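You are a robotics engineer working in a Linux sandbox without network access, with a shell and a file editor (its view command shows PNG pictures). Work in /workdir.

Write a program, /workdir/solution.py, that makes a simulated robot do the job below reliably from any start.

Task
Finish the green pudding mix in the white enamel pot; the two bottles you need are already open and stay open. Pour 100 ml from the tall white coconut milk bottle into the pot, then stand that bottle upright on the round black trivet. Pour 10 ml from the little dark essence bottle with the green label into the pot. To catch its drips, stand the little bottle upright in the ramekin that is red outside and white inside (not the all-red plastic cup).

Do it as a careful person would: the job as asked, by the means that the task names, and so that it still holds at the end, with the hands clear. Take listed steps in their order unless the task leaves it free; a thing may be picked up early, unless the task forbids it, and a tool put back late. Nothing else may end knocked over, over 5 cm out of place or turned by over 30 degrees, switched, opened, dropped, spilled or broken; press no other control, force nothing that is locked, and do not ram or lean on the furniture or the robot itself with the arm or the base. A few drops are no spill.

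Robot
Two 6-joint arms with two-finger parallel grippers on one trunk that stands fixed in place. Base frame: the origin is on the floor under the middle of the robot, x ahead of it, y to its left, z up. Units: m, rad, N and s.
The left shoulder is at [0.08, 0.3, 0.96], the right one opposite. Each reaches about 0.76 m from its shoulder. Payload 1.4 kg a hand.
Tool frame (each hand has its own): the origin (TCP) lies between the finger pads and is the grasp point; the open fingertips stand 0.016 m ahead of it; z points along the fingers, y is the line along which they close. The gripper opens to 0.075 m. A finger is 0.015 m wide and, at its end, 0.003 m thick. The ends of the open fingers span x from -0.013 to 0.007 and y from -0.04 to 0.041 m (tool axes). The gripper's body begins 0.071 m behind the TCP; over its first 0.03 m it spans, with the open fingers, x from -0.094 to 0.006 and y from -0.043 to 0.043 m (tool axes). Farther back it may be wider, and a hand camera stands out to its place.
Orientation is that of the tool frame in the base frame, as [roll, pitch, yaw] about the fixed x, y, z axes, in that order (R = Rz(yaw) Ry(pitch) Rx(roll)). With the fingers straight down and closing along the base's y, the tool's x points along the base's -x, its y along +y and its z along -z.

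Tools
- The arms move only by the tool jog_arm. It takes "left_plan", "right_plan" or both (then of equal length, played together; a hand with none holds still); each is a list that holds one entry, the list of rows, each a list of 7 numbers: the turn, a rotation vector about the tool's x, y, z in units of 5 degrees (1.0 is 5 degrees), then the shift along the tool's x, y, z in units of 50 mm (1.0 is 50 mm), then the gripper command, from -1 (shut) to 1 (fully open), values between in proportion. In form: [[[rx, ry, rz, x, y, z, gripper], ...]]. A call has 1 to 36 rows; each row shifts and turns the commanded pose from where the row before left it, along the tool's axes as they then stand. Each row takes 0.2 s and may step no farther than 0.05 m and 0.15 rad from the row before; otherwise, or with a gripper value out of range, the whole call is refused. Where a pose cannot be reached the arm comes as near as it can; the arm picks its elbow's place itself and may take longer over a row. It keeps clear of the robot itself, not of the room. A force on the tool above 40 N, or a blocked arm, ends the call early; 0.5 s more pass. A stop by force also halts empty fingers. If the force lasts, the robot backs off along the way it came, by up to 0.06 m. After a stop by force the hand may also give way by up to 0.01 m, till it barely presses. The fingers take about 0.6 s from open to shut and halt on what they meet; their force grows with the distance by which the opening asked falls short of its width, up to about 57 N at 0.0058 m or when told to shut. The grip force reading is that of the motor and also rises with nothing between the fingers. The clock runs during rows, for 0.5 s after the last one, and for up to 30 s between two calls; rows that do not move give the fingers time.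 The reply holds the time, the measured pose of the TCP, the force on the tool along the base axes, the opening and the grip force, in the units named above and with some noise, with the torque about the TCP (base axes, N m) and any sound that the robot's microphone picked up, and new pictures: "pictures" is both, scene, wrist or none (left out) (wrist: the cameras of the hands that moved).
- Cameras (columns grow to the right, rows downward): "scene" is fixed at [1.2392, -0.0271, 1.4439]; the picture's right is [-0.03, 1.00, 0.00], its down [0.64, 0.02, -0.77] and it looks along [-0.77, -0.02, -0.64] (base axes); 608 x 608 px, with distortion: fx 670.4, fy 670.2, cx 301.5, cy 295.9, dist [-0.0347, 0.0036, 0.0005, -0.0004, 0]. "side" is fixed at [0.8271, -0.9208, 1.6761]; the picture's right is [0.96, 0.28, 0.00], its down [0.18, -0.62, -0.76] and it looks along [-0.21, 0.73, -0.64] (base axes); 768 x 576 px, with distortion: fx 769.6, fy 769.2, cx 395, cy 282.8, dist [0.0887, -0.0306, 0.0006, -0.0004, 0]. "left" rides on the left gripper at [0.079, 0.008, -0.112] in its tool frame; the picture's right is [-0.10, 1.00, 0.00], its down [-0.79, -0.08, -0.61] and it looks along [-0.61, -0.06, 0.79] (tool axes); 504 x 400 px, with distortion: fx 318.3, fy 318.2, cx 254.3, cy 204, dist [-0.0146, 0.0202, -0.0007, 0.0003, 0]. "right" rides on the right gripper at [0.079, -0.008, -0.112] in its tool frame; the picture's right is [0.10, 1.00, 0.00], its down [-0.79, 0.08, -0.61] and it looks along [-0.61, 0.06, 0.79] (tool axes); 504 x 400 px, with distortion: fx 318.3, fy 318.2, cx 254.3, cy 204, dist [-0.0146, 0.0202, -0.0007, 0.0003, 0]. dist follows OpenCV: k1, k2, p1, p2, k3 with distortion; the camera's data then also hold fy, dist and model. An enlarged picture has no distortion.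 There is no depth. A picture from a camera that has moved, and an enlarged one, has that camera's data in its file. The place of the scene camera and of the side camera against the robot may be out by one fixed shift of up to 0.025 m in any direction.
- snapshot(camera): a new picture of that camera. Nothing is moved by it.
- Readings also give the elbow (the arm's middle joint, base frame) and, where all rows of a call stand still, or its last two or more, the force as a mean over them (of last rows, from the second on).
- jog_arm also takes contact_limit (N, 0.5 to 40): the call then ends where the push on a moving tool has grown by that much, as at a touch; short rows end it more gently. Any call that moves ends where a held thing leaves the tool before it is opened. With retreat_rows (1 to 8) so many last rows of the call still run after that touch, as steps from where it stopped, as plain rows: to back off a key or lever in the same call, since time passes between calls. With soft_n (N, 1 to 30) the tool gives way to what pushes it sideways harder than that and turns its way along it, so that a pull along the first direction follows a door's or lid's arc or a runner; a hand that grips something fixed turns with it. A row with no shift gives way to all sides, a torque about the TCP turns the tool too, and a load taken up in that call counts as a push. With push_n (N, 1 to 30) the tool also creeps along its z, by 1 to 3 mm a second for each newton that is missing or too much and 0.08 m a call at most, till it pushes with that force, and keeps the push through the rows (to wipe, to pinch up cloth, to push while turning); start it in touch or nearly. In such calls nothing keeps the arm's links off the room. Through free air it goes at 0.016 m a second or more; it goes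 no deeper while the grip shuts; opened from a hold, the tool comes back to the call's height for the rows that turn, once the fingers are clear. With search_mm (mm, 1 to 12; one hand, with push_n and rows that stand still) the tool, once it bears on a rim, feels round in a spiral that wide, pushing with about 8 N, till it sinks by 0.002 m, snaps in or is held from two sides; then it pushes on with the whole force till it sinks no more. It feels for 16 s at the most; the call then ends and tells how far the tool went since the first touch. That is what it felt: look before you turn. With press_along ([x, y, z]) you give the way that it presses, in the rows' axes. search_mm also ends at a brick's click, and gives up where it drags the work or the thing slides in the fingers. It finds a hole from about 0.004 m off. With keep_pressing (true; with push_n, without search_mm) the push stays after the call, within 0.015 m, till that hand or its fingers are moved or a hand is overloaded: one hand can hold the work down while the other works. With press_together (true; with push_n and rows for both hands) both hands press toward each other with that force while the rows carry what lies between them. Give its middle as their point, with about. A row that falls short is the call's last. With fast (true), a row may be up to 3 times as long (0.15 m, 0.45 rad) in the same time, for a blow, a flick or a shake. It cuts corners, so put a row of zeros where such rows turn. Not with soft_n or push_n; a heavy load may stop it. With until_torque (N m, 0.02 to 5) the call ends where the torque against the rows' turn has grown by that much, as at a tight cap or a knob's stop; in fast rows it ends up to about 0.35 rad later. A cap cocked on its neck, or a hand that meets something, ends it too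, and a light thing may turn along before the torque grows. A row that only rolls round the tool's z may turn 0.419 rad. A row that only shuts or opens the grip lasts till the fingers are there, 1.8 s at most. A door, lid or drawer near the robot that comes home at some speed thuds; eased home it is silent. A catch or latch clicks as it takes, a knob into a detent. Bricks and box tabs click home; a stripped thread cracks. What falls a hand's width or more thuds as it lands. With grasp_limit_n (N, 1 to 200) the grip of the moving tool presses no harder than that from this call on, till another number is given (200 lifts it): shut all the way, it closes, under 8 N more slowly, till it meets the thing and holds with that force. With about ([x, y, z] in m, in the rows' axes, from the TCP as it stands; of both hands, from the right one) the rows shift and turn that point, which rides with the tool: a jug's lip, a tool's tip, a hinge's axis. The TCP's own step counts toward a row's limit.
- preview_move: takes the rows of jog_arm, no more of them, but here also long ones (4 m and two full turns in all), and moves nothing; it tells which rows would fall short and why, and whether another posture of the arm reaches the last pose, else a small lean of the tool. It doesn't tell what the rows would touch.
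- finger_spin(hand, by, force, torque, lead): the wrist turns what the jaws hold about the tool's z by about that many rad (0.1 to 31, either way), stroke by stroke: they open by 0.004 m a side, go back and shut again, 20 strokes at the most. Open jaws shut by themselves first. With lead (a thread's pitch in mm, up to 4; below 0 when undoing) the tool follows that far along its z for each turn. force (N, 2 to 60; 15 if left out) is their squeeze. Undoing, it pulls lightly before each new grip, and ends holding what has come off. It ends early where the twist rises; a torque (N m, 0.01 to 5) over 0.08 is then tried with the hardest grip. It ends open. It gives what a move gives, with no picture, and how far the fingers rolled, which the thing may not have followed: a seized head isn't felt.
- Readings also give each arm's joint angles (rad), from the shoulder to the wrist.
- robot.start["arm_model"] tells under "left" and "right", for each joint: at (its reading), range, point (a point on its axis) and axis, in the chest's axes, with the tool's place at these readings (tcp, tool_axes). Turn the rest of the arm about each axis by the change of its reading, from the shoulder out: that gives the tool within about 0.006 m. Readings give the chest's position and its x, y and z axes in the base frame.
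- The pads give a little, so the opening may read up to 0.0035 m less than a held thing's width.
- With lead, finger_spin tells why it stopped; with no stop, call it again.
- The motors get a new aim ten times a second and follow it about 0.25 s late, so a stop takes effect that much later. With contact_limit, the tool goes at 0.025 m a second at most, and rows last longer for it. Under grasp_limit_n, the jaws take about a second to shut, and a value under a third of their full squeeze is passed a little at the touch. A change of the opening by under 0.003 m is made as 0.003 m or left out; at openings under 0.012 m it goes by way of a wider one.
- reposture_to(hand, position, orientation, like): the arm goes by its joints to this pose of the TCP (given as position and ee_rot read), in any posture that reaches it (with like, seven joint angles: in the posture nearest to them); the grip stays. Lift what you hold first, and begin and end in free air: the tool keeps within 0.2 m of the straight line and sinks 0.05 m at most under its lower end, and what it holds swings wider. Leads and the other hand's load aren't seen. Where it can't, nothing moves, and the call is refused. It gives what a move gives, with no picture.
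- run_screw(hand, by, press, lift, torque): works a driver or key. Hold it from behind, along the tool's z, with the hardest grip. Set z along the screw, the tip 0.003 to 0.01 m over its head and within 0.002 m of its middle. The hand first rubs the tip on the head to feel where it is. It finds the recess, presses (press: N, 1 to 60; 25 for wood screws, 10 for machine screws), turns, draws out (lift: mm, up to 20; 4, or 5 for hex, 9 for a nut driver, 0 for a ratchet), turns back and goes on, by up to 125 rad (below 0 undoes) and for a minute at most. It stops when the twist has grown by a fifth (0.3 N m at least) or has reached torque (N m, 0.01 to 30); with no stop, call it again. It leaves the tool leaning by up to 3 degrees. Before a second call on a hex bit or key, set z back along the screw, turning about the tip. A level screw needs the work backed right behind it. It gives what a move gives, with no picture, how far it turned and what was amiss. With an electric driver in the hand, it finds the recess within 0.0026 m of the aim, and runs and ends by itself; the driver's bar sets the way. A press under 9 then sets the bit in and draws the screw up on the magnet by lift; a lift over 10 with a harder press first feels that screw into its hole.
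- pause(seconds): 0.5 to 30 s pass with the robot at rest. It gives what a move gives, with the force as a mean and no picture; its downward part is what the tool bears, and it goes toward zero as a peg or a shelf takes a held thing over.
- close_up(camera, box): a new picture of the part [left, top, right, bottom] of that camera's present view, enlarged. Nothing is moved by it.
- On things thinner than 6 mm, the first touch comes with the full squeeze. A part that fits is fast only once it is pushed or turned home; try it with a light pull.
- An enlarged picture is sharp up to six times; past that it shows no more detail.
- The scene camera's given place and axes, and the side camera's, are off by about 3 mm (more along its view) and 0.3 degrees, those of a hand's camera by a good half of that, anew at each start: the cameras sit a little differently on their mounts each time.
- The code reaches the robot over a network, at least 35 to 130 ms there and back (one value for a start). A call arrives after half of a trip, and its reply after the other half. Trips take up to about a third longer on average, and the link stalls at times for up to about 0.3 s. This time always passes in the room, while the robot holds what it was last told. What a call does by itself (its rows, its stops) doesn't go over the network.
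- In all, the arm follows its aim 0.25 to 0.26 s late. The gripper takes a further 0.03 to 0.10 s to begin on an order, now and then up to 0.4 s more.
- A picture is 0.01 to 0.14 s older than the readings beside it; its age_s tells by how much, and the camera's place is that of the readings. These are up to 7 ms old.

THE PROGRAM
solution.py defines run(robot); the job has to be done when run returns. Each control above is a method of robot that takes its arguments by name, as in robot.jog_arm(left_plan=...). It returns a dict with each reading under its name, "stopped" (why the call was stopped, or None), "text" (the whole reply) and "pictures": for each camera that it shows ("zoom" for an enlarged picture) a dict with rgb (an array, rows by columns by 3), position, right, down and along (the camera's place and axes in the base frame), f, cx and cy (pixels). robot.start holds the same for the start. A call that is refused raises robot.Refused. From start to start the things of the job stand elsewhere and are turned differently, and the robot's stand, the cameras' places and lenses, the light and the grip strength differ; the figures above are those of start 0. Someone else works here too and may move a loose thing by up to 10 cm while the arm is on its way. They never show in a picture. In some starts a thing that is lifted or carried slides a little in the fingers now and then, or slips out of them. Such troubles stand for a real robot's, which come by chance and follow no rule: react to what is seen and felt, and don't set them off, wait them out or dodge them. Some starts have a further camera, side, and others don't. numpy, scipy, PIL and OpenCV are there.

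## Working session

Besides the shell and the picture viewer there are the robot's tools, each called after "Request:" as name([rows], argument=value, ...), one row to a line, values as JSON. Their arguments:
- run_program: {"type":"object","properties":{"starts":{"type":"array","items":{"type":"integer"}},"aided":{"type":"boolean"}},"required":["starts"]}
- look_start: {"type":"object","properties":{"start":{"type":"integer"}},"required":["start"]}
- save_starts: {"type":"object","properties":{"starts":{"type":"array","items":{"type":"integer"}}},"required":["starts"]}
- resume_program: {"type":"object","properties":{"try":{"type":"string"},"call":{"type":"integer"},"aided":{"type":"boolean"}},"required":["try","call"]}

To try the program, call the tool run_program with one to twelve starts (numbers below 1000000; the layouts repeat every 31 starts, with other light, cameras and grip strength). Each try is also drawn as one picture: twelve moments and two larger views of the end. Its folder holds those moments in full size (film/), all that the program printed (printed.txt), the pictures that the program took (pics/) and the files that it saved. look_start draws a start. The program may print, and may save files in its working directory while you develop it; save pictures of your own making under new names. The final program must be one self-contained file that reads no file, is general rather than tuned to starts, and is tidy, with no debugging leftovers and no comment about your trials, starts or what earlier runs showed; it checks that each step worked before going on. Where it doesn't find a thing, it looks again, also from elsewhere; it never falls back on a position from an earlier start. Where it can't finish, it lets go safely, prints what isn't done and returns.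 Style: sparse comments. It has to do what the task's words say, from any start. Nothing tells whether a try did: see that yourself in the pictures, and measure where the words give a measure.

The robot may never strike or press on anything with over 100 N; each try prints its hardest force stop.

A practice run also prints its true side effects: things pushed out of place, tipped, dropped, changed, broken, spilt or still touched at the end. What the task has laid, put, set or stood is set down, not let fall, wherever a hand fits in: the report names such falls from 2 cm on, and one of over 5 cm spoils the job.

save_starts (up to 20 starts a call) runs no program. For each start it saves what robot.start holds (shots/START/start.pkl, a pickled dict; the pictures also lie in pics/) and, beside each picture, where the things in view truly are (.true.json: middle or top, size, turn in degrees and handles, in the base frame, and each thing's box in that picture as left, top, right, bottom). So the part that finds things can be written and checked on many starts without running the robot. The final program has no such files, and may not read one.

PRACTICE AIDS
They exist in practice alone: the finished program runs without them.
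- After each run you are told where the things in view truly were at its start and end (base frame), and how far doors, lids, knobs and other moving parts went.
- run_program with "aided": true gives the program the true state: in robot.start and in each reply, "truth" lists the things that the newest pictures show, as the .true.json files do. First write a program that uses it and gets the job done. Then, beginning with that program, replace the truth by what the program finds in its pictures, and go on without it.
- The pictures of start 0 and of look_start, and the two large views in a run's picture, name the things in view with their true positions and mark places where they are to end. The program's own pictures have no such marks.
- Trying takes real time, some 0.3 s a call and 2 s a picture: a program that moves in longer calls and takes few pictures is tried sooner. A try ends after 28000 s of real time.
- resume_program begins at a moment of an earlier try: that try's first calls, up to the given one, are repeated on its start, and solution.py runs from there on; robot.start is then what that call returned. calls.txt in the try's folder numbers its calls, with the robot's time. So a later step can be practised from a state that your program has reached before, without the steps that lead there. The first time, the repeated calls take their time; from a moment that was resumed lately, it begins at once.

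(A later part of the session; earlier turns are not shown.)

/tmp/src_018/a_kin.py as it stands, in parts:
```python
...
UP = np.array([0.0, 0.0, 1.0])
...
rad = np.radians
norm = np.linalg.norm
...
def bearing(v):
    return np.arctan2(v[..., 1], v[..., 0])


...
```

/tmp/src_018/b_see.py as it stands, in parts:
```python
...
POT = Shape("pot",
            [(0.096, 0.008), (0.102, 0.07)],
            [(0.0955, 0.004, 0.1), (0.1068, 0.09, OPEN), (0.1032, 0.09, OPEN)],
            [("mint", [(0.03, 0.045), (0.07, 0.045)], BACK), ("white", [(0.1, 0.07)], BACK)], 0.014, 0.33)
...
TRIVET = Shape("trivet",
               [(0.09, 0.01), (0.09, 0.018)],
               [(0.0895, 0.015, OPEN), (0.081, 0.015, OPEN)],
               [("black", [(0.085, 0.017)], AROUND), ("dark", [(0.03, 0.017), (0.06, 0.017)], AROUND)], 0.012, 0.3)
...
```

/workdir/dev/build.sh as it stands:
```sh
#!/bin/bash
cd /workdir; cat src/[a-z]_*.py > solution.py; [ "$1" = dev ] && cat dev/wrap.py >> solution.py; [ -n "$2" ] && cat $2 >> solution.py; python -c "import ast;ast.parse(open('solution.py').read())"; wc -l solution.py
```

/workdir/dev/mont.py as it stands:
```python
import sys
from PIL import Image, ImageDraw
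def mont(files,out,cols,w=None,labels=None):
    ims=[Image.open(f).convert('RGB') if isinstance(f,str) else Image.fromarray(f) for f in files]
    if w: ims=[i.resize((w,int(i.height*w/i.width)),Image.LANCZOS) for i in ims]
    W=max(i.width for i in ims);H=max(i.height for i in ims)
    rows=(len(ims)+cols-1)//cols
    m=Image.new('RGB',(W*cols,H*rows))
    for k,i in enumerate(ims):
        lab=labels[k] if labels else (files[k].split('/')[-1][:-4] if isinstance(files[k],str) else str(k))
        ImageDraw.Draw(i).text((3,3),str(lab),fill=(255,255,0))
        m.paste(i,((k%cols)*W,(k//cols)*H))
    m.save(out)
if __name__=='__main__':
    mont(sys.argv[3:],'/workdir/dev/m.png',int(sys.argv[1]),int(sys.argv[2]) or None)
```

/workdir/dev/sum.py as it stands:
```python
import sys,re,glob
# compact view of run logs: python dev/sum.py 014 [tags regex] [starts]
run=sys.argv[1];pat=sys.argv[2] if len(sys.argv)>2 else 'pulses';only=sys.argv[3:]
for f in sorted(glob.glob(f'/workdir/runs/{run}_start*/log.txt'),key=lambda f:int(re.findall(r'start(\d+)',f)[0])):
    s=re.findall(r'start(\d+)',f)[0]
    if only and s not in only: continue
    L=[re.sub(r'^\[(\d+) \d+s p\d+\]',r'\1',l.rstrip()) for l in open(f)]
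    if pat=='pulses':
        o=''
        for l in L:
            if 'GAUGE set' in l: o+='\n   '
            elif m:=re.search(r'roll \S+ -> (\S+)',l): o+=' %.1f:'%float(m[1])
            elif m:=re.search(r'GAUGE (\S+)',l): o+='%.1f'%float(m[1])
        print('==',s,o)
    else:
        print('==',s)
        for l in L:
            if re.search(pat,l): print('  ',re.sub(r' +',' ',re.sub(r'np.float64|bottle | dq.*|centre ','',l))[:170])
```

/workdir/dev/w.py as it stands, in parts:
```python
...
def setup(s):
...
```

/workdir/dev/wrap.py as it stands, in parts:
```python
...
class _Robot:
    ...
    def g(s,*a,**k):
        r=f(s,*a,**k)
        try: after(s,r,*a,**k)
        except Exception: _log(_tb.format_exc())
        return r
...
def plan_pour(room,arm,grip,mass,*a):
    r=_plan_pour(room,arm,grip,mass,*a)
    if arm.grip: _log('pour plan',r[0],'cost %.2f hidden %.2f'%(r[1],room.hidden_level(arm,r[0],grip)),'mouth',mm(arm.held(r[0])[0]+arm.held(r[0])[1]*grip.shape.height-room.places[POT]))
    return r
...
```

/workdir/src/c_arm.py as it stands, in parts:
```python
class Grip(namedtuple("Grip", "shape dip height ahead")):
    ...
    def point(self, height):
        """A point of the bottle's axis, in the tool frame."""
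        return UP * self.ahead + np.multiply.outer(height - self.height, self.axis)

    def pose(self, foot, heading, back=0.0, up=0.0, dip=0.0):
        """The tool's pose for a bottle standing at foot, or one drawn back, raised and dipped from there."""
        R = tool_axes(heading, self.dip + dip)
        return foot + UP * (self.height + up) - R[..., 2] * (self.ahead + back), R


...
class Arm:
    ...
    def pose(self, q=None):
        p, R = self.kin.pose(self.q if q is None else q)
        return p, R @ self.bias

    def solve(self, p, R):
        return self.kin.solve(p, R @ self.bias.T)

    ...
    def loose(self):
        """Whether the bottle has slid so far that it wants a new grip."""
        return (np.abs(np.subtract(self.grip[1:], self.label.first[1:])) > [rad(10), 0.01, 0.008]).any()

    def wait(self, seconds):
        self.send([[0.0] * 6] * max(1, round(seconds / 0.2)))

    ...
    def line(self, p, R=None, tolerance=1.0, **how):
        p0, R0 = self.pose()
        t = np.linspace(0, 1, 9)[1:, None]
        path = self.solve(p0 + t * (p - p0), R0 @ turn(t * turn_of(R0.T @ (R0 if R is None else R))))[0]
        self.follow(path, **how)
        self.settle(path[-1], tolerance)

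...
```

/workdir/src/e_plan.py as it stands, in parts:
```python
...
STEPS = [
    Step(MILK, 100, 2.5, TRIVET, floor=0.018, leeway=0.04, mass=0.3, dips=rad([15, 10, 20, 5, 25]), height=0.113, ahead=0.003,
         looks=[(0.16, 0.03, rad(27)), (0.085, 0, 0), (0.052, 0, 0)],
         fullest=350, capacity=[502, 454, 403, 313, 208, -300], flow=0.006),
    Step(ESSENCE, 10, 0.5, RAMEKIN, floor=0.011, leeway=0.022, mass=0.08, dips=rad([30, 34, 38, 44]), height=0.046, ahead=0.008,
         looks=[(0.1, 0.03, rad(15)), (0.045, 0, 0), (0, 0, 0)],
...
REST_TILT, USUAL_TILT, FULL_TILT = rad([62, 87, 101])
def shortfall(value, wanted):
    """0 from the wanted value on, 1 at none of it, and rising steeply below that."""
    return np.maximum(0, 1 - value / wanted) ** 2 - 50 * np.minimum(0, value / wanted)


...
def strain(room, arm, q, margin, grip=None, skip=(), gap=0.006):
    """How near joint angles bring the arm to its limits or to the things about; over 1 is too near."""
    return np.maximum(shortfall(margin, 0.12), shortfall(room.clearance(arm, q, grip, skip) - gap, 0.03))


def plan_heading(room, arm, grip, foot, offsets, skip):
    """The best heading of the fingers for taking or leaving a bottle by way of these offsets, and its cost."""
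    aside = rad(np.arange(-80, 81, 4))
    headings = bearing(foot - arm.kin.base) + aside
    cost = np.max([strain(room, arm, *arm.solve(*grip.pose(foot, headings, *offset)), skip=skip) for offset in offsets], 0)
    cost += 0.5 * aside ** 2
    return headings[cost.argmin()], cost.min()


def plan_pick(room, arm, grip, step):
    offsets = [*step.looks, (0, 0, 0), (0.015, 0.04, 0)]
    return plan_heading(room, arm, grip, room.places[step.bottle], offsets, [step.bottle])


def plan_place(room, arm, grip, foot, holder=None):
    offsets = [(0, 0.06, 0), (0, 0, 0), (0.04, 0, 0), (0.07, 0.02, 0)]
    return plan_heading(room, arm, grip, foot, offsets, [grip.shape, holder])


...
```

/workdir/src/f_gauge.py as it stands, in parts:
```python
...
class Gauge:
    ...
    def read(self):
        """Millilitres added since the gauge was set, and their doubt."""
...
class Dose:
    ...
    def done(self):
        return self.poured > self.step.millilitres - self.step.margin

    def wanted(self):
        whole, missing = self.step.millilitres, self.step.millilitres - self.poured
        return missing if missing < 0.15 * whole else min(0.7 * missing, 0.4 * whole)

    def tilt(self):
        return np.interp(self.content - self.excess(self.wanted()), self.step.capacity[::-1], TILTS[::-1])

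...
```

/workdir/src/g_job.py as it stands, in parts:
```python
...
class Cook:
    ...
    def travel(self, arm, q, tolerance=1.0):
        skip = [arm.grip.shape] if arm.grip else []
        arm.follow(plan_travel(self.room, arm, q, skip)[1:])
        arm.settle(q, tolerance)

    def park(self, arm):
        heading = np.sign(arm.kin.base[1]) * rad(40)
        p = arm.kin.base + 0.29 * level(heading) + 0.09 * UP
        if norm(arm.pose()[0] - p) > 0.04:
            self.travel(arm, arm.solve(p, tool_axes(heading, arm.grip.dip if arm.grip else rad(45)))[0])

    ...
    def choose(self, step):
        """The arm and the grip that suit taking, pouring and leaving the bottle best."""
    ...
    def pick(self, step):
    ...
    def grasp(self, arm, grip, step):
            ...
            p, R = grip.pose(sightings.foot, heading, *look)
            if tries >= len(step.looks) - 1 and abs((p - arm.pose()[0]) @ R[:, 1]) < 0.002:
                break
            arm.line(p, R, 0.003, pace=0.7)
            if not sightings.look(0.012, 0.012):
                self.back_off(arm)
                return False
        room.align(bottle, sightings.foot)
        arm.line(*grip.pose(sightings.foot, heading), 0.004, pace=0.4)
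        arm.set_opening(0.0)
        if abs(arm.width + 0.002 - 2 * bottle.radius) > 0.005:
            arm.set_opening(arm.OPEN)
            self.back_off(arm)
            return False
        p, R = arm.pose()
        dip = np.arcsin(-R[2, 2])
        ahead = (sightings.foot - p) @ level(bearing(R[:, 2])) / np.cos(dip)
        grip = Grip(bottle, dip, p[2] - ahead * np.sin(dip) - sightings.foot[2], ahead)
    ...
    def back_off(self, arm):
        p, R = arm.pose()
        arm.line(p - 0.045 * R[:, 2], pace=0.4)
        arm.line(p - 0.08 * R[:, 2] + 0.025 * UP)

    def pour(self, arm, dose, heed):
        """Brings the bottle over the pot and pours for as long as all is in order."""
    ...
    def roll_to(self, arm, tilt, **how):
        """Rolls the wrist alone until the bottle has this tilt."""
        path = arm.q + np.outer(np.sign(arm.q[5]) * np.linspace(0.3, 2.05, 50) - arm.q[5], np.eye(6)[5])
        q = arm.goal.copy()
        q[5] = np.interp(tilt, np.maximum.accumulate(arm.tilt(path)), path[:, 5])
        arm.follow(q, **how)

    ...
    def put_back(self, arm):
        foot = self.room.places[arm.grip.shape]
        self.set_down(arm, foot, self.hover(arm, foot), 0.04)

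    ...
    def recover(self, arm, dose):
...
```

```bash
cd /workdir && python dev/sum.py 019 'choose|grasp|track milk|look milk' 8 | cut -c1-150; grep -h "grasp True" runs/019_start*/log.txt | sed 's/.*True//; s/np.float64//; s/array//' | tr -d '() ' | tr '\n' ' '
```

```text
== 8
   14 choose left 10.0
   18 look milk True score 0.36 tool [118. -5. 265.1] err [ 3.8 2.5 -7.9] bias [-0.8 -1.3 1.2]
   22 look milk True score 0.51 tool [109.4 2.9 113.8] err [10.3 3.7 -9.2] bias [-1.8 -1.4 0.6]
   24 look milk True score 0.45 tool [113.3 1.4 72.2] err [ 9.1 4.9 -7.8] bias [-2.1 -1.4 0.2]
   27 grasp True ((10.4), array([104.1, 19.8]))
   28 held grasp milk err(tool) [-6.9 -7.2 -5.8] tilt 0 0.1 w 0.0651
   30 track milk True [-1.6 6.8 0.4 -0.2 0.4] match 0.94
   39 track milk True [-1.5 6.3 -0.1 0.2 0.7] match 0.92
   48 track milk True [-1.4 6.7 -0.1 0.3 0.7] match 0.92
   57 track milk True [-1.4 6.4 0.1 0.3 0.5] match 0.92
   66 track milk True [-1.3 6.5 0.1 0.3 0.5] match 0.91
   75 track milk True [-1.4 6.6 0. 0.5 0.6] match 0.91
   91 track milk True [-3.7 13.2 0.8 -0.5 1. ] match 0.85
   93 track milk True [-3.7 13.4 0.7 -0.6 1.5] match 0.83
   100 look milk True score 0.42 tool [137.7 3.4 126.1] err [ 7.2 -1. -9. ] bias [-0. -1. 0.]
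   109 choose left 34.0
   120 grasp True ((34.0), array([46.2, 8. ]))
   121 held grasp essence err(tool) [-16.9 -1.9 -7.2] tilt 0 0.1 w 0.0336
5.3,[111.6,2.4] 30.0,[45.2,7.9] 29.8,[44.6,8.1] 15.0,[113.,2.3] 34.0,[45.6,6.7] 15.1,[113.5,2.7] 34.2,[44.5,8.6] 33.9,[45.3,8.1] 15.1,[109.7,5.5] 29.8,[48.4,5.7] 29.7,[46.6,6.7] 15.2,[113.6,2.9] 34.1,[47.2,6.9] 15.6,[111.9,2.9] 30.1,[44.4,8.7] 14.8,[114.8,2.4] 34.1,[47.,6.9] 14.9,[114.2,3.1] 33.9,[47.5,6.6] 14.8,[116.3,2.6] 34.2,[43.7,8.6] 15.1,[114.1,3.1] 33.9,[46.9,7.] 10.4,[104.1,19.8] 34.0,[46.2,8.] 15.0,[112.7,3.3] 34.5,[42.8,9.2] 
```

```bash
cd /workdir && grep -n "" runs/019_start8/log.txt | sed -n '24,56p' | grep -v "cand\|find\|inspect" | sed 's/  */ /g' | cut -c1-220
```

```text
24:[14 7s p16] choose left 10.0
25:[15 20s p16] follow l {} lag 7.7 p [ 0.6 -0.021 1.003] err [-2.4 -1.6 1.8] dq [ 1.9 -6.1 3.6 2.5 -8.4 -0.6] trim [-0.8 4.2 -3.1 -5.7 1.8 -3.1] q3 0.81
38:[18 22s p19] look milk bottle True score 0.36 tool [118. -5. 265.1] err [ 3.8 2.5 -7.9] bias [-0.8 -1.3 1.2]
39:[18 22s p19] align milk bottle [ 3.8 2.5 -7.9]
40:[19 26s p19] follow l {'pace': 0.7} lag 8.1 p [ 0.653 -0.053 0.887] err [ 2.7 -1.2 6.4] dq [ 0.4 -0.6 -11.9 -3.2 3.1 -1.7] trim [-0.8 4.8 -3.1 -2.4 -1.3 -1.3] q3 1.33
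41:[20 27s p19] follow l {} lag 13.2 p [ 0.651 -0.053 0.883] err [ 1. -0.6 2.9] dq [ 0.3 -1. -4.3 -1.5 0.9 -1.3] trim [-0.8 5.8 1.2 -2.4 -2.2 -0. ] q3 1.33
42:[21 28s p19] follow l {} lag 11.7 p [ 0.65 -0.051 0.879] err [-0.4 0.6 -1.5] dq [-0. -0.1 1.5 3.8 1.4 -1.1] trim [-0.8 6. -0.2 -6.3 -3.6 1. ] q3 1.34
43:[22 29s p20] look milk bottle True score 0.51 tool [109.4 2.9 113.8] err [10.3 3.7 -9.2] bias [-1.8 -1.4 0.6]
44:[23 30s p20] follow l {'pace': 0.7} lag 8.2 p [ 0.685 -0.068 0.876] err [-0.1 -0.3 2.4] dq [-0.5 -4.4 5.5 -8.2 -3.1 3.7] trim [-0.3 10.3 -5.7 2. -0.5 -2.7] q3 1.02
45:[24 31s p21] look milk bottle True score 0.45 tool [113.3 1.4 72.2] err [ 9.1 4.9 -7.8] bias [-2.1 -1.4 0.2]
46:[24 31s p21] align milk bottle [ 9.1 4.9 -7.8]
47:[25 33s p21] follow l {'pace': 0.4} lag 9.0 p [ 0.714 -0.086 0.868] err [-3.3 1.3 1.7] dq [ 0.5 -120.2 241.8 -124.5 0.1 3.6] trim [-0.3 -3.3 20.2 -7.4 -0.6 -6.2] q3 0.48
48:[26 34s p21] opening 0.0 0.0651
49:[27 35s p22] grasp True (np.float64(10.4), array([104.1, 19.8]))
50:[28 35s p23] held grasp milk bottle centre err(tool) [-6.9 -7.2 -5.8] tilt 0 0.1 w 0.0651
51:[29 39s p23] follow l {'pace': 0.3, 'mass': 0.3} lag 58.3 p [ 0.691 -0.071 0.917] err [ -3.5 3.3 -27.8] dq [-1.5 18.7 30.5 0. -1.6 -6.5] trim [ -0.3 -22.1 -10.3 -7.4 1. 0.3] q3 0.82
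52:[30 39s p24] track milk True [-1.6 6.8 0.4 -0.2 0.4] match 0.94
53:[30 39s p24] weigh 0.354 [ -0.3 -17.2 -7.1 5.2 1.2 0.3]
54:[31 39s p25] held lifted milk bottle centre err(tool) [-4.2 -7.3 -4.9] tilt 5 4.4 w 0.0651
```

```bash
cd /workdir && cat dev/w.py dev/u.py | head -70; ls dev
```

```text
exec(open('/workdir/dev/v.py').read())
for f in sorted(glob.glob('/workdir/src/[c-z]_*.py')): exec(open(f).read())
import time
class FakeRobot:
    def __init__(s,st): s.start=st
def setup(s):
    rb=FakeRobot(start(s));arms=[Arm(rb,'left'),Arm(rb,'right')];room=Room(rb,arms)
    T=truths(s)
    for o in (s+31,s-31):
        if os.path.exists(f'/workdir/shots/{o}') and o>=0: T={**truths(o),**T}
    room.places={NAMES[n]:foot_of(t) for n,t in T.items() if n in NAMES}
    room.handle=np.array(rad(T['enamel pot']['yaw'])+np.pi)
    return arms,room,T
import json,sys,glob,pickle,os
import numpy as np, cv2
from PIL import Image
sys.path.insert(0,'/workdir/dev')
from mont import mont
exec(open('/workdir/src/a_kin.py').read())
exec(open('/workdir/dev/exp_base.py').read())
def load(f):
    f=f[:-4] if f.endswith('.png') else f
    c=json.load(open(f+'.json'))
    c={k:(np.array(v) if isinstance(v,list) else v) for k,v in c.items()}
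    c['rgb']=np.array(Image.open(f+'.png').convert('RGB'))
    return c
def ray(c,u,v):
    return unit(c['along']+(u-c['cx'])/c['f']*c['right']+(v-c['cy'])/c['f']*c['down'])
def start(s): return pickle.load(open(f'/workdir/shots/{s}/start.pkl','rb'))
def truths(s):
    T={}
    for f in glob.glob(f'/workdir/shots/{s}/pics/*.true.json'):
        for t in json.load(open(f))['things']:
            if 'centre' in t: T[t['name']]=t
    return T
def merid(c,base,rr,z0,z1,s):
    v=unit((c['position']-base)*[1,1,0]);e=np.cross(UP,v)
    xs=np.arange(-rr,rr,s);zs=np.arange(z1,z0,-s)
    X=base+xs[None,:,None]*e+zs[:,None,None]*UP
    uv=proj(c,X).astype(np.float32)
    im=cv2.remap(c['rgb'],uv[...,0],uv[...,1],cv2.INTER_CUBIC)
    im=(255*(im/255.)**0.7).astype(np.uint8)
    for z in np.arange(0,z1,0.01):
        y=min(int((z1-z)/s),len(im)-1);im[y,::4]=(255,0,255);cv2.putText(im,str(int(round(z*1000))),(0,y),0,0.35,(255,255,0))
    for x in np.arange(-0.2,0.2,0.01):
        if abs(x)<rr-s: im[::4,int((x+rr)/s)]=(255,0,255) if abs(x)>1e-5 else (255,255,0)
    return im
def hcat(L,out='dev/m.png'):
    H_=max(i.shape[0] for i in L)
    Image.fromarray(np.hstack([np.pad(i,((0,H_-i.shape[0]),(0,4),(0,0))) for i in L])).save(out)
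build.sh
cal.py
cal2.py
cams.pkl
clr.py
e2.py
e3.py
e4.py
e5.py
e6.py
e7.py
e8.py
exp_base.py
fake.py
fits.pkl
h.py
kin.py
m.png
model.py
mont.py
plot.py
scene_m0.png
scene_m1.png
scene_m2.png
scene_m3.png
sum.py
t.py
t2.py
t3.py
t4.py
t5.py
u.py
v.py
w.py
wrap.py
x_block.py
x_hand.py
x_settle.py
```

```bash
cd /workdir && cat > dev/p1.py <<'E'
exec(open('/workdir/dev/w.py').read())
def slack(arm,q):
    k=arm.kin;f=lambda e:np.sqrt(k.upper**2+k.fore**2+2*k.upper*k.fore*np.cos(e));return (f(k.LEAST_BEND)-f(q[2]-k.bend))*1000
for s in map(int,sys.argv[1:]) if sys.argv[1:] else range(31):
    arms,room,T=setup(s);c=Cook.__new__(Cook);c.arms,c.room=arms,room;o='%2d'%s
    for st in STEPS:
        try: arm,g=c.choose(st)
        except Trouble as e: o+=' '+str(e);continue
        h,c1=plan_pick(room,arm,g,st);q1=arm.solve(*g.pose(room.places[st.bottle],h))[0]
        f=room.places[st.holder]+UP*st.floor;h2,c2=plan_place(room,arm,g,f,st.holder);q2=arm.solve(*g.pose(f,h2))[0]
        q3,c3=plan_pour(room,arm,g,st.mass)
        o+=' | %s %2d pick %.2f %3d (%3d°) place %.2f %3d pour %.2f %3d'%(arm.side[0],round(np.degrees(g.dip)),c1,slack(arm,q1),round(np.degrees(h-bearing(room.places[st.bottle]-arm.kin.base))),c2,slack(arm,q2),c3,slack(arm,q3))
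        room.places[st.bottle]=f
    print(o,flush=True)
E
python dev/p1.py > /tmp/p_old.txt; cat /tmp/p_old.txt
```

```text
 0 | r 10 pick 0.00  93 (  0°) place 0.00 193 pour 0.43   5 | l 34 pick 0.02 362 (-12°) place 0.00 193 pour 0.33  18
 1 | r 15 pick 0.00  40 (  0°) place 0.00 152 pour 0.44  11 | r 30 pick 0.06  96 (  0°) place 0.00 186 pour 0.40  12
 2 | r 15 pick 0.09  19 (  0°) place 0.00 206 pour 0.68   5 | l 30 pick 0.07 352 ( -8°) place 0.00 255 pour 0.39 117
 3 | r 15 pick 0.03  60 (-12°) place 0.00 248 pour 0.36  40 | l 30 pick 0.06 335 (  0°) place 0.02 312 pour 0.30 122
 4 | r  5 pick 0.06  93 ( 12°) place 0.00 188 pour 0.62   5 | l 34 pick 0.00 337 ( -4°) place 0.00 192 pour 0.36  63
 5 | r 15 pick 0.06  40 (  0°) place 0.00 218 pour 0.40  12 | r 34 pick 0.00 123 (  0°) place 0.00 277 pour 0.45   6
 6 | r 15 pick 0.00  64 (  0°) place 0.00 155 pour 0.48   6 | r 34 pick 0.00 214 (  0°) place 0.00 211 pour 0.44   8
 7 | r 15 pick 0.00 220 (  0°) place 0.00 354 pour 0.35  53 | l 34 pick 0.00 296 (  0°) place 0.06 356 pour 0.39  27
 8 | r 15 pick 0.06  64 (  0°) place 0.00 271 pour 0.60   6 | l 30 pick 0.10 374 (-12°) place 0.00 260 pour 0.43  86
 9 | r 15 pick 0.00  86 (  0°) place 0.00 176 pour 0.47  10 | l 34 pick 0.00 281 (  0°) place 0.00 273 pour 0.33  60
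10 | r  5 pick 0.03  34 (  0°) place 0.00 132 pour 0.65   5 | l 34 pick 0.00 270 (  0°) place 0.00 152 pour 0.36  32
11 | r  5 pick 0.11  21 (-20°) place 0.00 170 pour 0.89   5 | l 30 pick 0.06 182 (  0°) place 0.00 235 pour 0.40  12
12 | r 20 pick 0.00  53 (  0°) place 0.00 240 pour 0.44  10 | l 34 pick 0.04 362 (-16°) place 0.06 340 pour 0.33  83
13 | r  5 pick 0.05   6 (-12°) place 0.00 158 pour 0.89   5 | l 30 pick 0.06 331 (  0°) place 0.00 244 pour 0.36  25
14 | r 15 pick 0.00  63 ( -4°) place 0.00 186 pour 0.48  10 | l 34 pick 0.04 359 (-16°) place 0.00 179 pour 0.36  69
15 | r 15 pick 0.08  19 (  0°) place 0.00 184 pour 1.18   4 | l 34 pick 0.00 265 (  0°) place 0.04 335 pour 0.32  49
16 | r 15 pick 0.01  45 (  4°) place 0.00 194 pour 0.34  45 | r 34 pick 0.00 242 (  0°) place 0.00 279 pour 0.35  31
17 | l 15 pick 0.05  84 ( 12°) place 0.00  46 pour 0.33  68 | l 34 pick 0.00 220 (  0°) place 0.01 315 pour 0.33  42
18 | r 20 pick 0.00  53 (  0°) place 0.00 272 pour 0.46   5 | r 30 pick 0.06 181 (  0°) place 0.02 268 pour 0.31  15
19 | r 15 pick 0.02 158 ( 12°) place 0.00 319 pour 0.37  27 | l 30 pick 0.06 299 (  0°) place 0.00 338 pour 0.36  20
20 | l 10 pick 0.05  21 (-12°) place 0.00  64 pour 0.33  90 | l 30 pick 0.15 380 (-24°) place 0.00 216 pour 0.39  94
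21 | r 15 pick 0.06  64 (  0°) place 0.00 252 pour 0.34  19 | r 38 pick 0.22 205 ( 12°) place 0.01 301 pour 0.38  25
22 | r 15 pick 0.02  37 ( -8°) place 0.00 280 pour 0.49   7 | r 34 pick 0.00 150 (  0°) place 0.00 218 pour 0.44   5Traceback (most recent call last):
  File "/workdir/dev/p1.py", line 7, in <module>
    try: arm,g=c.choose(st)
               ~~~~~~~~^^^^
  File "<string>", line 102, in choose
KeyError: <__main__.Shape object at 0x7f8c1828a190>
```

```bash
cd /workdir && python - <<'E'
def sub(path, old, new):
    s=open(path).read(); assert s.count(old)==1,(path,old,s.count(old)); open(path,'w').write(s.replace(old,new))
sub('src/a_kin.py','''    def solve(self, p, R):
''','''    def slack(self, q):
        """How much farther the arm could stretch."""
        return self.span(self.LEAST_BEND) - self.span(q[..., 2] - self.bend)

    def span(self, elbow):
        return np.hypot(self.upper + self.fore * np.cos(elbow), self.fore * np.sin(elbow))

    def solve(self, p, R):
''')
sub('src/e_plan.py','''    cost = np.max([strain(room, arm, *arm.solve(*grip.pose(foot, headings, *offset)), skip=skip) for offset in offsets], 0)
    cost += 0.5 * aside ** 2
''','''    q, margin = map(np.array, zip(*(arm.solve(*grip.pose(foot, headings, *offset)) for offset in offsets)))
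    cost = np.maximum(strain(room, arm, q, margin, skip=skip), shortfall(arm.kin.slack(q), 0.035)).max(0) + 0.5 * aside ** 2
''')
sub('src/c_arm.py','''    def pose(self, foot, heading''','''    def overhang(self):
        """How far the bottle's mouth stands ahead of the fingers' front edge, which the stream has to pass."""
        x, _, z = self.point(self.shape.height)
        return z - np.interp(x, [-0.075, -0.053, -0.034, -0.016], [-0.048, -0.037, -0.021, -0.001])

    def pose(self, foot, heading''')
sub('src/c_arm.py','''        return (np.abs(np.subtract(self.grip[1:], self.label.first[1:])) > [rad(10), 0.01, 0.008]).any()
''','''        now, first = self.grip, self.label.first
        return (any(np.abs(np.subtract(now[1:], first[1:])) > [rad(10), 0.01, 0.008])
                or now.overhang() < min(first.overhang() - 0.003, -0.001))
''')
sub('src/f_gauge.py','''        whole, missing = self.step.millilitres, self.step.millilitres - self.poured
        return missing if missing < 0.15 * whole else min(0.7 * missing, 0.4 * whole)
''','''        whole = self.step.millilitres
        return min(0.68 * (whole - self.poured) + 0.4 * self.step.margin, 0.4 * whole)
''')
sub('src/g_job.py','''        arm.line(*grip.pose(sightings.foot, heading), 0.004, pace=0.4)
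''','''        p, R = grip.pose(sightings.foot, heading)
        arm.line(p, R, 0.004, pace=0.4)
        if norm(p - arm.pose()[0]) > 0.009 and self.choose(step)[0] is not arm:
            self.back_off(arm)
            return False
''')
sub('dev/p1.py',"except Trouble as e","except (Trouble,KeyError) as e")
E
python dev/p1.py > /tmp/p_new.txt; diff /tmp/p_old.txt /tmp/p_new.txt | grep '^>' | cut -c1-140
```

```text
>  1 | r 10 pick 0.00  49 (  0°) place 0.00 162 pour 0.40   8 | r 30 pick 0.06  96 (  0°) place 0.00 186 pour 0.40  12
>  2 | r 10 pick 0.42  28 (  0°) place 0.00 216 pour 0.58   9 | l 30 pick 0.07 352 ( -8°) place 0.00 255 pour 0.39 117
>  5 | r 15 pick 0.15  40 (  0°) place 0.00 218 pour 0.40  12 | r 34 pick 0.00 123 (  0°) place 0.00 277 pour 0.45   6
> 11 | r  5 pick 0.20  21 (-20°) place 0.00 170 pour 0.89   5 | l 30 pick 0.06 182 (  0°) place 0.00 235 pour 0.40  12
> 12 | r 15 pick 0.06  64 (  0°) place 0.00 253 pour 0.42  30 | l 34 pick 0.04 362 (-16°) place 0.06 340 pour 0.33  83
> 13 | r  5 pick 0.49  10 ( -4°) place 0.00 158 pour 0.89   5 | l 30 pick 0.06 331 (  0°) place 0.00 244 pour 0.36  25
> 15 | r 10 pick 0.42  28 (  0°) place 0.00 194 pour 0.83   4 | l 34 pick 0.00 265 (  0°) place 0.04 335 pour 0.32  49
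> 16 | r 10 pick 0.01  54 (  4°) place 0.00 204 pour 0.34  45 | r 34 pick 0.00 242 (  0°) place 0.00 279 pour 0.35  31
> 18 | r 15 pick 0.06  64 (  0°) place 0.00 286 pour 0.46  12 | r 30 pick 0.06 181 (  0°) place 0.02 268 pour 0.31  15
> 20 | l 10 pick 0.11  23 ( -8°) place 0.00  64 pour 0.33  90 | l 30 pick 0.15 380 (-24°) place 0.00 216 pour 0.39  94
> 22 | r 10 pick 0.14  35 (-20°) place 0.00 290 pour 0.47  15 | r 34 pick 0.00 150 (  0°) place 0.00 218 pour 0.44   5
> 23 <__main__.Shape object at 0x7fd7987c6190> | l 34 pick 0.00 338 (  0°) place 0.01 280 pour 0.32  58
> 24 | l 10 pick 0.00  39 (  4°) place 0.00 189 pour 0.32 126 | r 30 pick 0.06 153 (  0°) place 0.69 214 pour 0.44   6
> 25 | r 15 pick 0.00  86 (  0°) place 0.00 213 pour 0.37  42 | r 30 pick 0.12 235 ( 16°) place 0.00 263 pour 0.41  39
> 26 | r 15 pick 0.18  38 (  0°) place 0.00 194 pour 0.46   5 | r 34 pick 0.00 281 (  0°) place 0.00 255 pour 0.55  10
> 27 <__main__.Shape object at 0x7fd7987c6190> | r 34 pick 0.00 172 (  0°) place 0.00 240 pour 0.45  58
> 28 | r 15 pick 0.06  86 (  0°) place 0.00 227 pour 0.43  19 | r 30 pick 0.07 288 (  8°) place 0.00 233 pour 0.32  24
> 29 | r 15 pick 0.00 298 (  0°) place 0.00 268 pour 0.39 112 | l 30 pick 0.10 119 (-16°) place 0.00 235 pour 0.56   6
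> 30 | r 15 pick 0.01  62 ( -8°) place 0.00 213 pour 0.38   9 | r 34 pick 0.00 146 (  0°) place 0.00 262 pour 0.36  12
```

```bash
cd /workdir
cat > dev/x_cal.py <<'E'
POUR=False
import copy
def _dump(c,arm):
    room=c.room;real=room.places[POT];dummy=copy.copy(POT);room.places[dummy]=real;h=room.handle;room.handle=None
    room.places[POT]=room.places[TRIVET]
    rest,cost=plan_pour(room,arm,arm.grip,arm.mass,0.0);c.travel(arm,rest)
    for t in (85,92,100,125): c.roll_to(arm,rad(t),pace=0.5,wait=2.0,mass=arm.mass*0.6)
    arm.wait(7);print('dumped at tilt %.0f'%np.degrees(arm.tilt()));c.roll_to(arm,REST_TILT)
    room.places[POT]=real;del room.places[dummy];room.handle=h
def _do(c,step):
    dose=c.doses[step.bottle]
    if c.standing[step.bottle]: return
    for _ in range(3):
        try: c.pick(step);break
        except Upset as e: c.recover(e.arm,dose)
    arm=next(a for a in c.arms if a.grip)
    for _ in range(3):
        if POUR and not dose.done(): arm.label.first=arm.grip;c.pour(arm,dose,0.6)
    _dump(c,arm);c.put_back(arm);c.park(arm);c.standing[step.bottle]=True
Cook.do=_do
E
dev/build.sh dev dev/x_cal.py && python dev/fake.py 3
```

```text
1418 solution.py
3 dumped at tilt 110
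dumped at tilt 105
Not done: about 0 ml were poured from the milk bottle, for 100
Not done: about 0 ml were poured from the essence bottle, for 10
poured [0.0, 0.0] stood 2 t 149.80000000000018 pics 40
```

Request:
run_program(starts=[3,9,16], aided=true)

```text
start 3: the program ran to its end; ended at 174 s after 97 calls; force stops 0; side effects: spilled 236 ml or g; something was spilt; picture: runs/020_start3/film.png
truly, at the start (base frame, m): coconut milk bottle middle [0.721, -0.099, 0.859], turned -45.0 degrees; enamel pot middle [0.631, 0.112, 0.806], turned 40.0 degrees; trivet top [0.559, -0.22, 0.778], turned 54.0 degrees; pandan essence bottle middle [0.39, 0.093, 0.805], turned 65.0 degrees; ramekin middle [0.322, -0.011, 0.783], turned 69.0 degrees; fluted pudding mould middle [0.387, 0.373, 0.795], turned -45.0 degrees; trivet middle [0.559, -0.22, 0.769], turned 54.0 degrees; lid middle [0.587, 0.332, 0.767], turned -45.0 degrees; banana slice middle [0.531, 0.484, 0.768], turned -167.0 degrees; banana slice middle [0.511, 0.512, 0.768], turned -150.0 degrees; banana slice middle [0.565, 0.475, 0.768], turned -178.0 degrees; gas knob middle [0.189, 0.456, 0.807], turned to 0.0 degrees (shut 0.0, open 170.0); cartridge lock middle [0.331, 0.56, 0.798], slid to 0.0 (shut 0.0, open 0.01); cartridge cover middle [0.312, 0.569, 0.842], turned to -0.0 degrees (shut 0.0, open 120.0); banana slice middle [0.544, 0.518, 0.768], turned -141.0 degrees; banana slice middle [0.515, 0.547, 0.768], turned 125.0 degrees
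truly, at the end (base frame, m): coconut milk bottle middle [0.721, -0.1, 0.859], turned -41.0 degrees; enamel pot middle [0.631, 0.112, 0.806], turned 40.0 degrees; trivet top [0.559, -0.22, 0.778], turned 54.0 degrees; pandan essence bottle middle [0.393, 0.094, 0.805], turned 62.0 degrees; ramekin middle [0.322, -0.011, 0.783], turned 69.0 degrees; cartridge cover middle [0.312, 0.569, 0.842], turned to -0.0 degrees (shut 0.0, open 120.0); gas knob middle [0.189, 0.456, 0.807], turned to 0.0 degrees (shut 0.0, open 170.0); cartridge lock middle [0.331, 0.56, 0.798], slid to 0.0 (shut 0.0, open 0.01); fluted pudding mould middle [0.387, 0.373, 0.795], turned -45.0 degrees; table gas stove middle [0.198, 0.643, 0.816], turned -45.0 degrees; banana slice middle [0.511, 0.512, 0.768], turned -150.0 degrees; banana slice middle [0.515, 0.547, 0.768], turned 125.0 degrees; banana slice middle [0.531, 0.484, 0.768], turned -167.0 degrees; banana slice middle [0.544, 0.518, 0.768], turned -141.0 degrees; banana slice middle [0.539, 0.572, 0.768], turned 68.0 degrees; plate for the banana slices middle [0.561, 0.525, 0.77], turned -45.0 degrees
truly, parts that move: gas knob turns from 0 (shut) to 170 (open) degrees: 0 at the start, 0 to 0 on the way, 0 at the end; cartridge lock slides from 0 (shut) to 10 (open) mm: 0 at the start, 0 to 0 on the way, 0 at the end; cartridge cover turns from 0 (shut) to 120 (open) degrees: -0 at the start, -0 to -0 on the way, -0 at the end
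dumped at tilt 106
dumped at tilt 103
Not done: about 0 ml were poured from the milk bottle, for 100
Not done: about 0 ml were poured from the essence bottle, for 10
poured [0.0, 0.0] stood 2 t 174.1 pics 48

start 9: the program ran to its end; ended at 169 s after 93 calls; force stops 0; side effects: spilled 286 ml or g; something was spilt; picture: runs/020_start9/film.png
truly, at the start (base frame, m): coconut milk bottle middle [0.686, -0.064, 0.859], turned -45.0 degrees; enamel pot middle [0.652, 0.17, 0.806], turned -45.0 degrees; trivet top [0.636, -0.263, 0.778], turned -32.0 degrees; pandan essence bottle middle [0.446, 0.11, 0.805], turned -99.0 degrees; ramekin middle [0.366, -0.013, 0.783], turned -2.0 degrees; fluted pudding mould middle [0.352, 0.409, 0.795], turned -45.0 degrees; lid middle [0.552, 0.368, 0.767], turned -45.0 degrees; trivet middle [0.636, -0.263, 0.769], turned -32.0 degrees; banana slice middle [0.496, 0.519, 0.768], turned -167.0 degrees; banana slice middle [0.53, 0.51, 0.768], turned -178.0 degrees; banana slice middle [0.476, 0.548, 0.768], turned -150.0 degrees; banana slice middle [0.509, 0.553, 0.768], turned -141.0 degrees; banana slice middle [0.561, 0.525, 0.768], turned 141.0 degrees; banana slice middle [0.54, 0.55, 0.768], turned -117.0 degrees; plate for the banana slices middle [0.525, 0.561, 0.77], turned -45.0 degrees; banana slice middle [0.479, 0.582, 0.768], turned 125.0 degrees
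truly, at the end (base frame, m): coconut milk bottle middle [0.69, -0.062, 0.859], turned -46.0 degrees; enamel pot middle [0.652, 0.17, 0.806], turned -45.0 degrees; trivet top [0.636, -0.263, 0.778], turned -32.0 degrees; pandan essence bottle middle [0.455, 0.116, 0.805], turned -91.0 degrees; ramekin middle [0.366, -0.013, 0.783], turned -2.0 degrees; cartridge cover middle [0.276, 0.604, 0.842], turned to -0.0 degrees (shut 0.0, open 120.0); gas knob middle [0.154, 0.492, 0.807], turned to 0.0 degrees (shut 0.0, open 170.0); cartridge lock middle [0.296, 0.596, 0.798], slid to 0.0 (shut 0.0, open 0.01); fluted pudding mould middle [0.352, 0.409, 0.795], turned -45.0 degrees; banana slice middle [0.476, 0.548, 0.768], turned -150.0 degrees; table gas stove middle [0.163, 0.679, 0.816], turned -45.0 degrees; banana slice middle [0.496, 0.519, 0.768], turned -167.0 degrees; banana slice middle [0.479, 0.582, 0.768], turned 125.0 degrees; banana slice middle [0.509, 0.553, 0.768], turned -141.0 degrees; banana slice middle [0.53, 0.51, 0.768], turned -178.0 degrees; banana slice middle [0.504, 0.607, 0.768], turned 68.0 degrees
truly, parts that move: cartridge cover turns from 0 (shut) to 120 (open) degrees: -0 at the start, -0 to -0 on the way, -0 at the end; gas knob turns from 0 (shut) to 170 (open) degrees: 0 at the start, 0 to 0 on the way, 0 at the end; cartridge lock slides from 0 (shut) to 10 (open) mm: 0 at the start, 0 to 0 on the way, 0 at the end
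dumped at tilt 114
dumped at tilt 107
Not done: about 0 ml were poured from the milk bottle, for 100
Not done: about 0 ml were poured from the essence bottle, for 10
poured [0.0, 0.0] stood 2 t 169.4 pics 47

start 16: the program ran to its end; ended at 188 s after 106 calls; force stops 0; side effects: spilled 285 ml or g; something was spilt; picture: runs/020_start16/film.png
truly, at the start (base frame, m): coconut milk bottle middle [0.716, -0.031, 0.859], turned -143.0 degrees; enamel pot middle [0.611, 0.109, 0.806], turned 53.0 degrees; trivet top [0.617, -0.251, 0.778], turned 51.0 degrees; pandan essence bottle middle [0.332, 0.083, 0.805], turned 110.0 degrees; ramekin middle [0.426, -0.072, 0.783], turned -121.0 degrees; fluted pudding mould middle [0.387, 0.373, 0.795], turned -45.0 degrees; lid middle [0.587, 0.332, 0.767], turned -45.0 degrees; trivet middle [0.617, -0.251, 0.769], turned 51.0 degrees; banana slice middle [0.531, 0.484, 0.768], turned -167.0 degrees; banana slice middle [0.511, 0.512, 0.768], turned -150.0 degrees; banana slice middle [0.565, 0.475, 0.768], turned -178.0 degrees; gas knob middle [0.189, 0.456, 0.807], turned to 0.0 degrees (shut 0.0, open 170.0); cartridge lock middle [0.331, 0.56, 0.798], slid to 0.0 (shut 0.0, open 0.01); cartridge cover middle [0.312, 0.569, 0.842], turned to -0.0 degrees (shut 0.0, open 120.0); banana slice middle [0.544, 0.518, 0.768], turned -141.0 degrees; banana slice middle [0.515, 0.547, 0.768], turned 125.0 degrees
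truly, at the end (base frame, m): coconut milk bottle middle [0.72, -0.032, 0.859], turned -144.0 degrees; enamel pot middle [0.611, 0.109, 0.806], turned 53.0 degrees; trivet top [0.617, -0.251, 0.778], turned 51.0 degrees; pandan essence bottle middle [0.337, 0.086, 0.805], turned 112.0 degrees; ramekin middle [0.426, -0.072, 0.783], turned -121.0 degrees; cartridge cover middle [0.312, 0.569, 0.842], turned to -0.0 degrees (shut 0.0, open 120.0); gas knob middle [0.189, 0.456, 0.807], turned to 0.0 degrees (shut 0.0, open 170.0); cartridge lock middle [0.331, 0.56, 0.798], slid to 0.0 (shut 0.0, open 0.01); fluted pudding mould middle [0.387, 0.373, 0.795], turned -45.0 degrees; table gas stove middle [0.198, 0.643, 0.816], turned -45.0 degrees; banana slice middle [0.511, 0.512, 0.768], turned -150.0 degrees; banana slice middle [0.515, 0.547, 0.768], turned 125.0 degrees; banana slice middle [0.531, 0.484, 0.768], turned -167.0 degrees; banana slice middle [0.544, 0.518, 0.768], turned -141.0 degrees; banana slice middle [0.539, 0.572, 0.768], turned 68.0 degrees; banana slice middle [0.565, 0.475, 0.768], turned -178.0 degrees
truly, parts that move: gas knob turns from 0 (shut) to 170 (open) degrees: 0 at the start, 0 to 0 on the way, 0 at the end; cartridge lock slides from 0 (shut) to 10 (open) mm: 0 at the start, 0 to 0 on the way, 0 at the end; cartridge cover turns from 0 (shut) to 120 (open) degrees: -0 at the start, -0 to -0 on the way, -0 at the end
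dumped at tilt 110
dumped at tilt 102
Not done: about 0 ml were poured from the milk bottle, for 100
Not done: about 0 ml were poured from the essence bottle, for 10
poured [0.0, 0.0] stood 2 t 188.1 pics 54
```

```bash
cd /workdir && sed -i 's/^POUR=False/POUR=True/' dev/x_cal.py && dev/build.sh dev dev/x_cal.py
```

```text
1418 solution.py
```

Request:
run_program(starts=[3,9,16], aided=true)

```text
start 3: the program ran to its end; ended at 346 s after 251 calls; force stops 0; side effects: spilled 132 ml or g; something was spilt; picture: runs/021_start3/film.png
truly, at the start (base frame, m): coconut milk bottle middle [0.721, -0.099, 0.859], turned -45.0 degrees; enamel pot middle [0.631, 0.112, 0.806], turned 40.0 degrees; trivet top [0.559, -0.22, 0.778], turned 54.0 degrees; pandan essence bottle middle [0.39, 0.093, 0.805], turned 65.0 degrees; ramekin middle [0.322, -0.011, 0.783], turned 69.0 degrees; fluted pudding mould middle [0.387, 0.373, 0.795], turned -45.0 degrees; trivet middle [0.559, -0.22, 0.769], turned 54.0 degrees; lid middle [0.587, 0.332, 0.767], turned -45.0 degrees; banana slice middle [0.531, 0.484, 0.768], turned -167.0 degrees; banana slice middle [0.511, 0.512, 0.768], turned -150.0 degrees; banana slice middle [0.565, 0.475, 0.768], turned -178.0 degrees; gas knob middle [0.189, 0.456, 0.807], turned to 0.0 degrees (shut 0.0, open 170.0); cartridge lock middle [0.331, 0.56, 0.798], slid to 0.0 (shut 0.0, open 0.01); cartridge cover middle [0.312, 0.569, 0.842], turned to -0.0 degrees (shut 0.0, open 120.0); banana slice middle [0.544, 0.518, 0.768], turned -141.0 degrees; banana slice middle [0.515, 0.547, 0.768], turned 125.0 degrees
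truly, at the end (base frame, m): coconut milk bottle middle [0.723, -0.1, 0.859], turned -41.0 degrees; enamel pot middle [0.631, 0.112, 0.806], turned 40.0 degrees; trivet top [0.559, -0.22, 0.778], turned 54.0 degrees; pandan essence bottle middle [0.39, 0.089, 0.805], turned 66.0 degrees; ramekin middle [0.322, -0.011, 0.783], turned 69.0 degrees; cartridge cover middle [0.312, 0.569, 0.842], turned to -0.0 degrees (shut 0.0, open 120.0); gas knob middle [0.189, 0.456, 0.807], turned to 0.0 degrees (shut 0.0, open 170.0); cartridge lock middle [0.331, 0.56, 0.798], slid to 0.0 (shut 0.0, open 0.01); fluted pudding mould middle [0.387, 0.373, 0.795], turned -45.0 degrees; table gas stove middle [0.198, 0.643, 0.816], turned -45.0 degrees; banana slice middle [0.511, 0.512, 0.768], turned -150.0 degrees; banana slice middle [0.515, 0.547, 0.768], turned 125.0 degrees; banana slice middle [0.531, 0.484, 0.768], turned -167.0 degrees; banana slice middle [0.544, 0.518, 0.768], turned -141.0 degrees; banana slice middle [0.539, 0.572, 0.768], turned 68.0 degrees; plate for the banana slices middle [0.561, 0.525, 0.77], turned -45.0 degrees
truly, parts that move: gas knob turns from 0 (shut) to 170 (open) degrees: 0 at the start, 0 to 0 on the way, 0 at the end; cartridge lock slides from 0 (shut) to 10 (open) mm: 0 at the start, 0 to 0 on the way, 0 at the end; cartridge cover turns from 0 (shut) to 120 (open) degrees: -0 at the start, -0 to -0 on the way, -0 at the end; agar box flap turns from 0 (shut) to 150 (open) degrees: -0 at the start, -0 to -0 on the way, -0 at the end
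dumped at tilt 108
dumped at tilt 103
poured [102.8, 10.3] stood 2 t 346.4 pics 169

start 9: the program ran to its end; ended at 319 s after 230 calls; force stops 0; side effects: spilled 176 ml or g; something was spilt; picture: runs/021_start9/film.png
truly, at the start (base frame, m): coconut milk bottle middle [0.686, -0.064, 0.859], turned -45.0 degrees; enamel pot middle [0.652, 0.17, 0.806], turned -45.0 degrees; trivet top [0.636, -0.263, 0.778], turned -32.0 degrees; pandan essence bottle middle [0.446, 0.11, 0.805], turned -99.0 degrees; ramekin middle [0.366, -0.013, 0.783], turned -2.0 degrees; fluted pudding mould middle [0.352, 0.409, 0.795], turned -45.0 degrees; lid middle [0.552, 0.368, 0.767], turned -45.0 degrees; trivet middle [0.636, -0.263, 0.769], turned -32.0 degrees; banana slice middle [0.496, 0.519, 0.768], turned -167.0 degrees; banana slice middle [0.53, 0.51, 0.768], turned -178.0 degrees; banana slice middle [0.476, 0.548, 0.768], turned -150.0 degrees; banana slice middle [0.509, 0.553, 0.768], turned -141.0 degrees; banana slice middle [0.561, 0.525, 0.768], turned 141.0 degrees; banana slice middle [0.54, 0.55, 0.768], turned -117.0 degrees; plate for the banana slices middle [0.525, 0.561, 0.77], turned -45.0 degrees; banana slice middle [0.479, 0.582, 0.768], turned 125.0 degrees
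truly, at the end (base frame, m): coconut milk bottle middle [0.692, -0.062, 0.859], turned -46.0 degrees; enamel pot middle [0.652, 0.17, 0.806], turned -45.0 degrees; trivet top [0.636, -0.263, 0.778], turned -32.0 degrees; pandan essence bottle middle [0.448, 0.108, 0.805], turned -99.0 degrees; ramekin middle [0.366, -0.013, 0.783], turned -2.0 degrees; cartridge cover middle [0.276, 0.604, 0.842], turned to -0.0 degrees (shut 0.0, open 120.0); gas knob middle [0.154, 0.492, 0.807], turned to 0.0 degrees (shut 0.0, open 170.0); cartridge lock middle [0.296, 0.596, 0.798], slid to 0.0 (shut 0.0, open 0.01); fluted pudding mould middle [0.352, 0.409, 0.795], turned -45.0 degrees; banana slice middle [0.476, 0.548, 0.768], turned -150.0 degrees; table gas stove middle [0.163, 0.679, 0.816], turned -45.0 degrees; banana slice middle [0.496, 0.519, 0.768], turned -167.0 degrees; banana slice middle [0.479, 0.582, 0.768], turned 125.0 degrees; banana slice middle [0.509, 0.553, 0.768], turned -141.0 degrees; banana slice middle [0.53, 0.51, 0.768], turned -178.0 degrees; banana slice middle [0.504, 0.607, 0.768], turned 68.0 degrees
truly, parts that move: cartridge cover turns from 0 (shut) to 120 (open) degrees: -0 at the start, -0 to -0 on the way, -0 at the end; gas knob turns from 0 (shut) to 170 (open) degrees: 0 at the start, 0 to 0 on the way, 0 at the end; cartridge lock slides from 0 (shut) to 10 (open) mm: 0 at the start, 0 to 0 on the way, 0 at the end; agar box flap turns from 0 (shut) to 150 (open) degrees: -0 at the start, -0 to -0 on the way, -0 at the end
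dumped at tilt 108
dumped at tilt 110
poured [103.4, 9.5] stood 2 t 318.6 pics 155

start 16: the program ran to its end; ended at 319 s after 198 calls; force stops 0; side effects: spilled 180 ml or g; something was spilt; picture: runs/021_start16/film.png
truly, at the start (base frame, m): coconut milk bottle middle [0.716, -0.031, 0.859], turned -143.0 degrees; enamel pot middle [0.611, 0.109, 0.806], turned 53.0 degrees; trivet top [0.617, -0.251, 0.778], turned 51.0 degrees; pandan essence bottle middle [0.332, 0.083, 0.805], turned 110.0 degrees; ramekin middle [0.426, -0.072, 0.783], turned -121.0 degrees; fluted pudding mould middle [0.387, 0.373, 0.795], turned -45.0 degrees; lid middle [0.587, 0.332, 0.767], turned -45.0 degrees; trivet middle [0.617, -0.251, 0.769], turned 51.0 degrees; banana slice middle [0.531, 0.484, 0.768], turned -167.0 degrees; banana slice middle [0.511, 0.512, 0.768], turned -150.0 degrees; banana slice middle [0.565, 0.475, 0.768], turned -178.0 degrees; gas knob middle [0.189, 0.456, 0.807], turned to 0.0 degrees (shut 0.0, open 170.0); cartridge lock middle [0.331, 0.56, 0.798], slid to 0.0 (shut 0.0, open 0.01); cartridge cover middle [0.312, 0.569, 0.842], turned to -0.0 degrees (shut 0.0, open 120.0); banana slice middle [0.544, 0.518, 0.768], turned -141.0 degrees; banana slice middle [0.515, 0.547, 0.768], turned 125.0 degrees
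truly, at the end (base frame, m): coconut milk bottle middle [0.721, -0.031, 0.859], turned -144.0 degrees; enamel pot middle [0.611, 0.109, 0.806], turned 53.0 degrees; trivet top [0.617, -0.251, 0.778], turned 51.0 degrees; pandan essence bottle middle [0.334, 0.087, 0.805], turned 113.0 degrees; ramekin middle [0.426, -0.072, 0.783], turned -121.0 degrees; cartridge cover middle [0.312, 0.569, 0.842], turned to -0.0 degrees (shut 0.0, open 120.0); gas knob middle [0.189, 0.456, 0.807], turned to 0.0 degrees (shut 0.0, open 170.0); cartridge lock middle [0.331, 0.56, 0.798], slid to 0.0 (shut 0.0, open 0.01); fluted pudding mould middle [0.387, 0.373, 0.795], turned -45.0 degrees; table gas stove middle [0.198, 0.643, 0.816], turned -45.0 degrees; banana slice middle [0.511, 0.512, 0.768], turned -150.0 degrees; banana slice middle [0.515, 0.547, 0.768], turned 125.0 degrees; banana slice middle [0.531, 0.484, 0.768], turned -167.0 degrees; banana slice middle [0.544, 0.518, 0.768], turned -141.0 degrees; banana slice middle [0.539, 0.572, 0.768], turned 68.0 degrees; banana slice middle [0.565, 0.475, 0.768], turned -178.0 degrees
truly, parts that move: gas knob turns from 0 (shut) to 170 (open) degrees: 0 at the start, 0 to 0 on the way, 0 at the end; cartridge lock slides from 0 (shut) to 10 (open) mm: 0 at the start, 0 to 0 on the way, 0 at the end; cartridge cover turns from 0 (shut) to 120 (open) degrees: -0 at the start, -0 to -0 on the way, -0 at the end
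dumped at tilt 110
dumped at tilt 103
poured [98.5, 10.1] stood 2 t 318.9 pics 121
```

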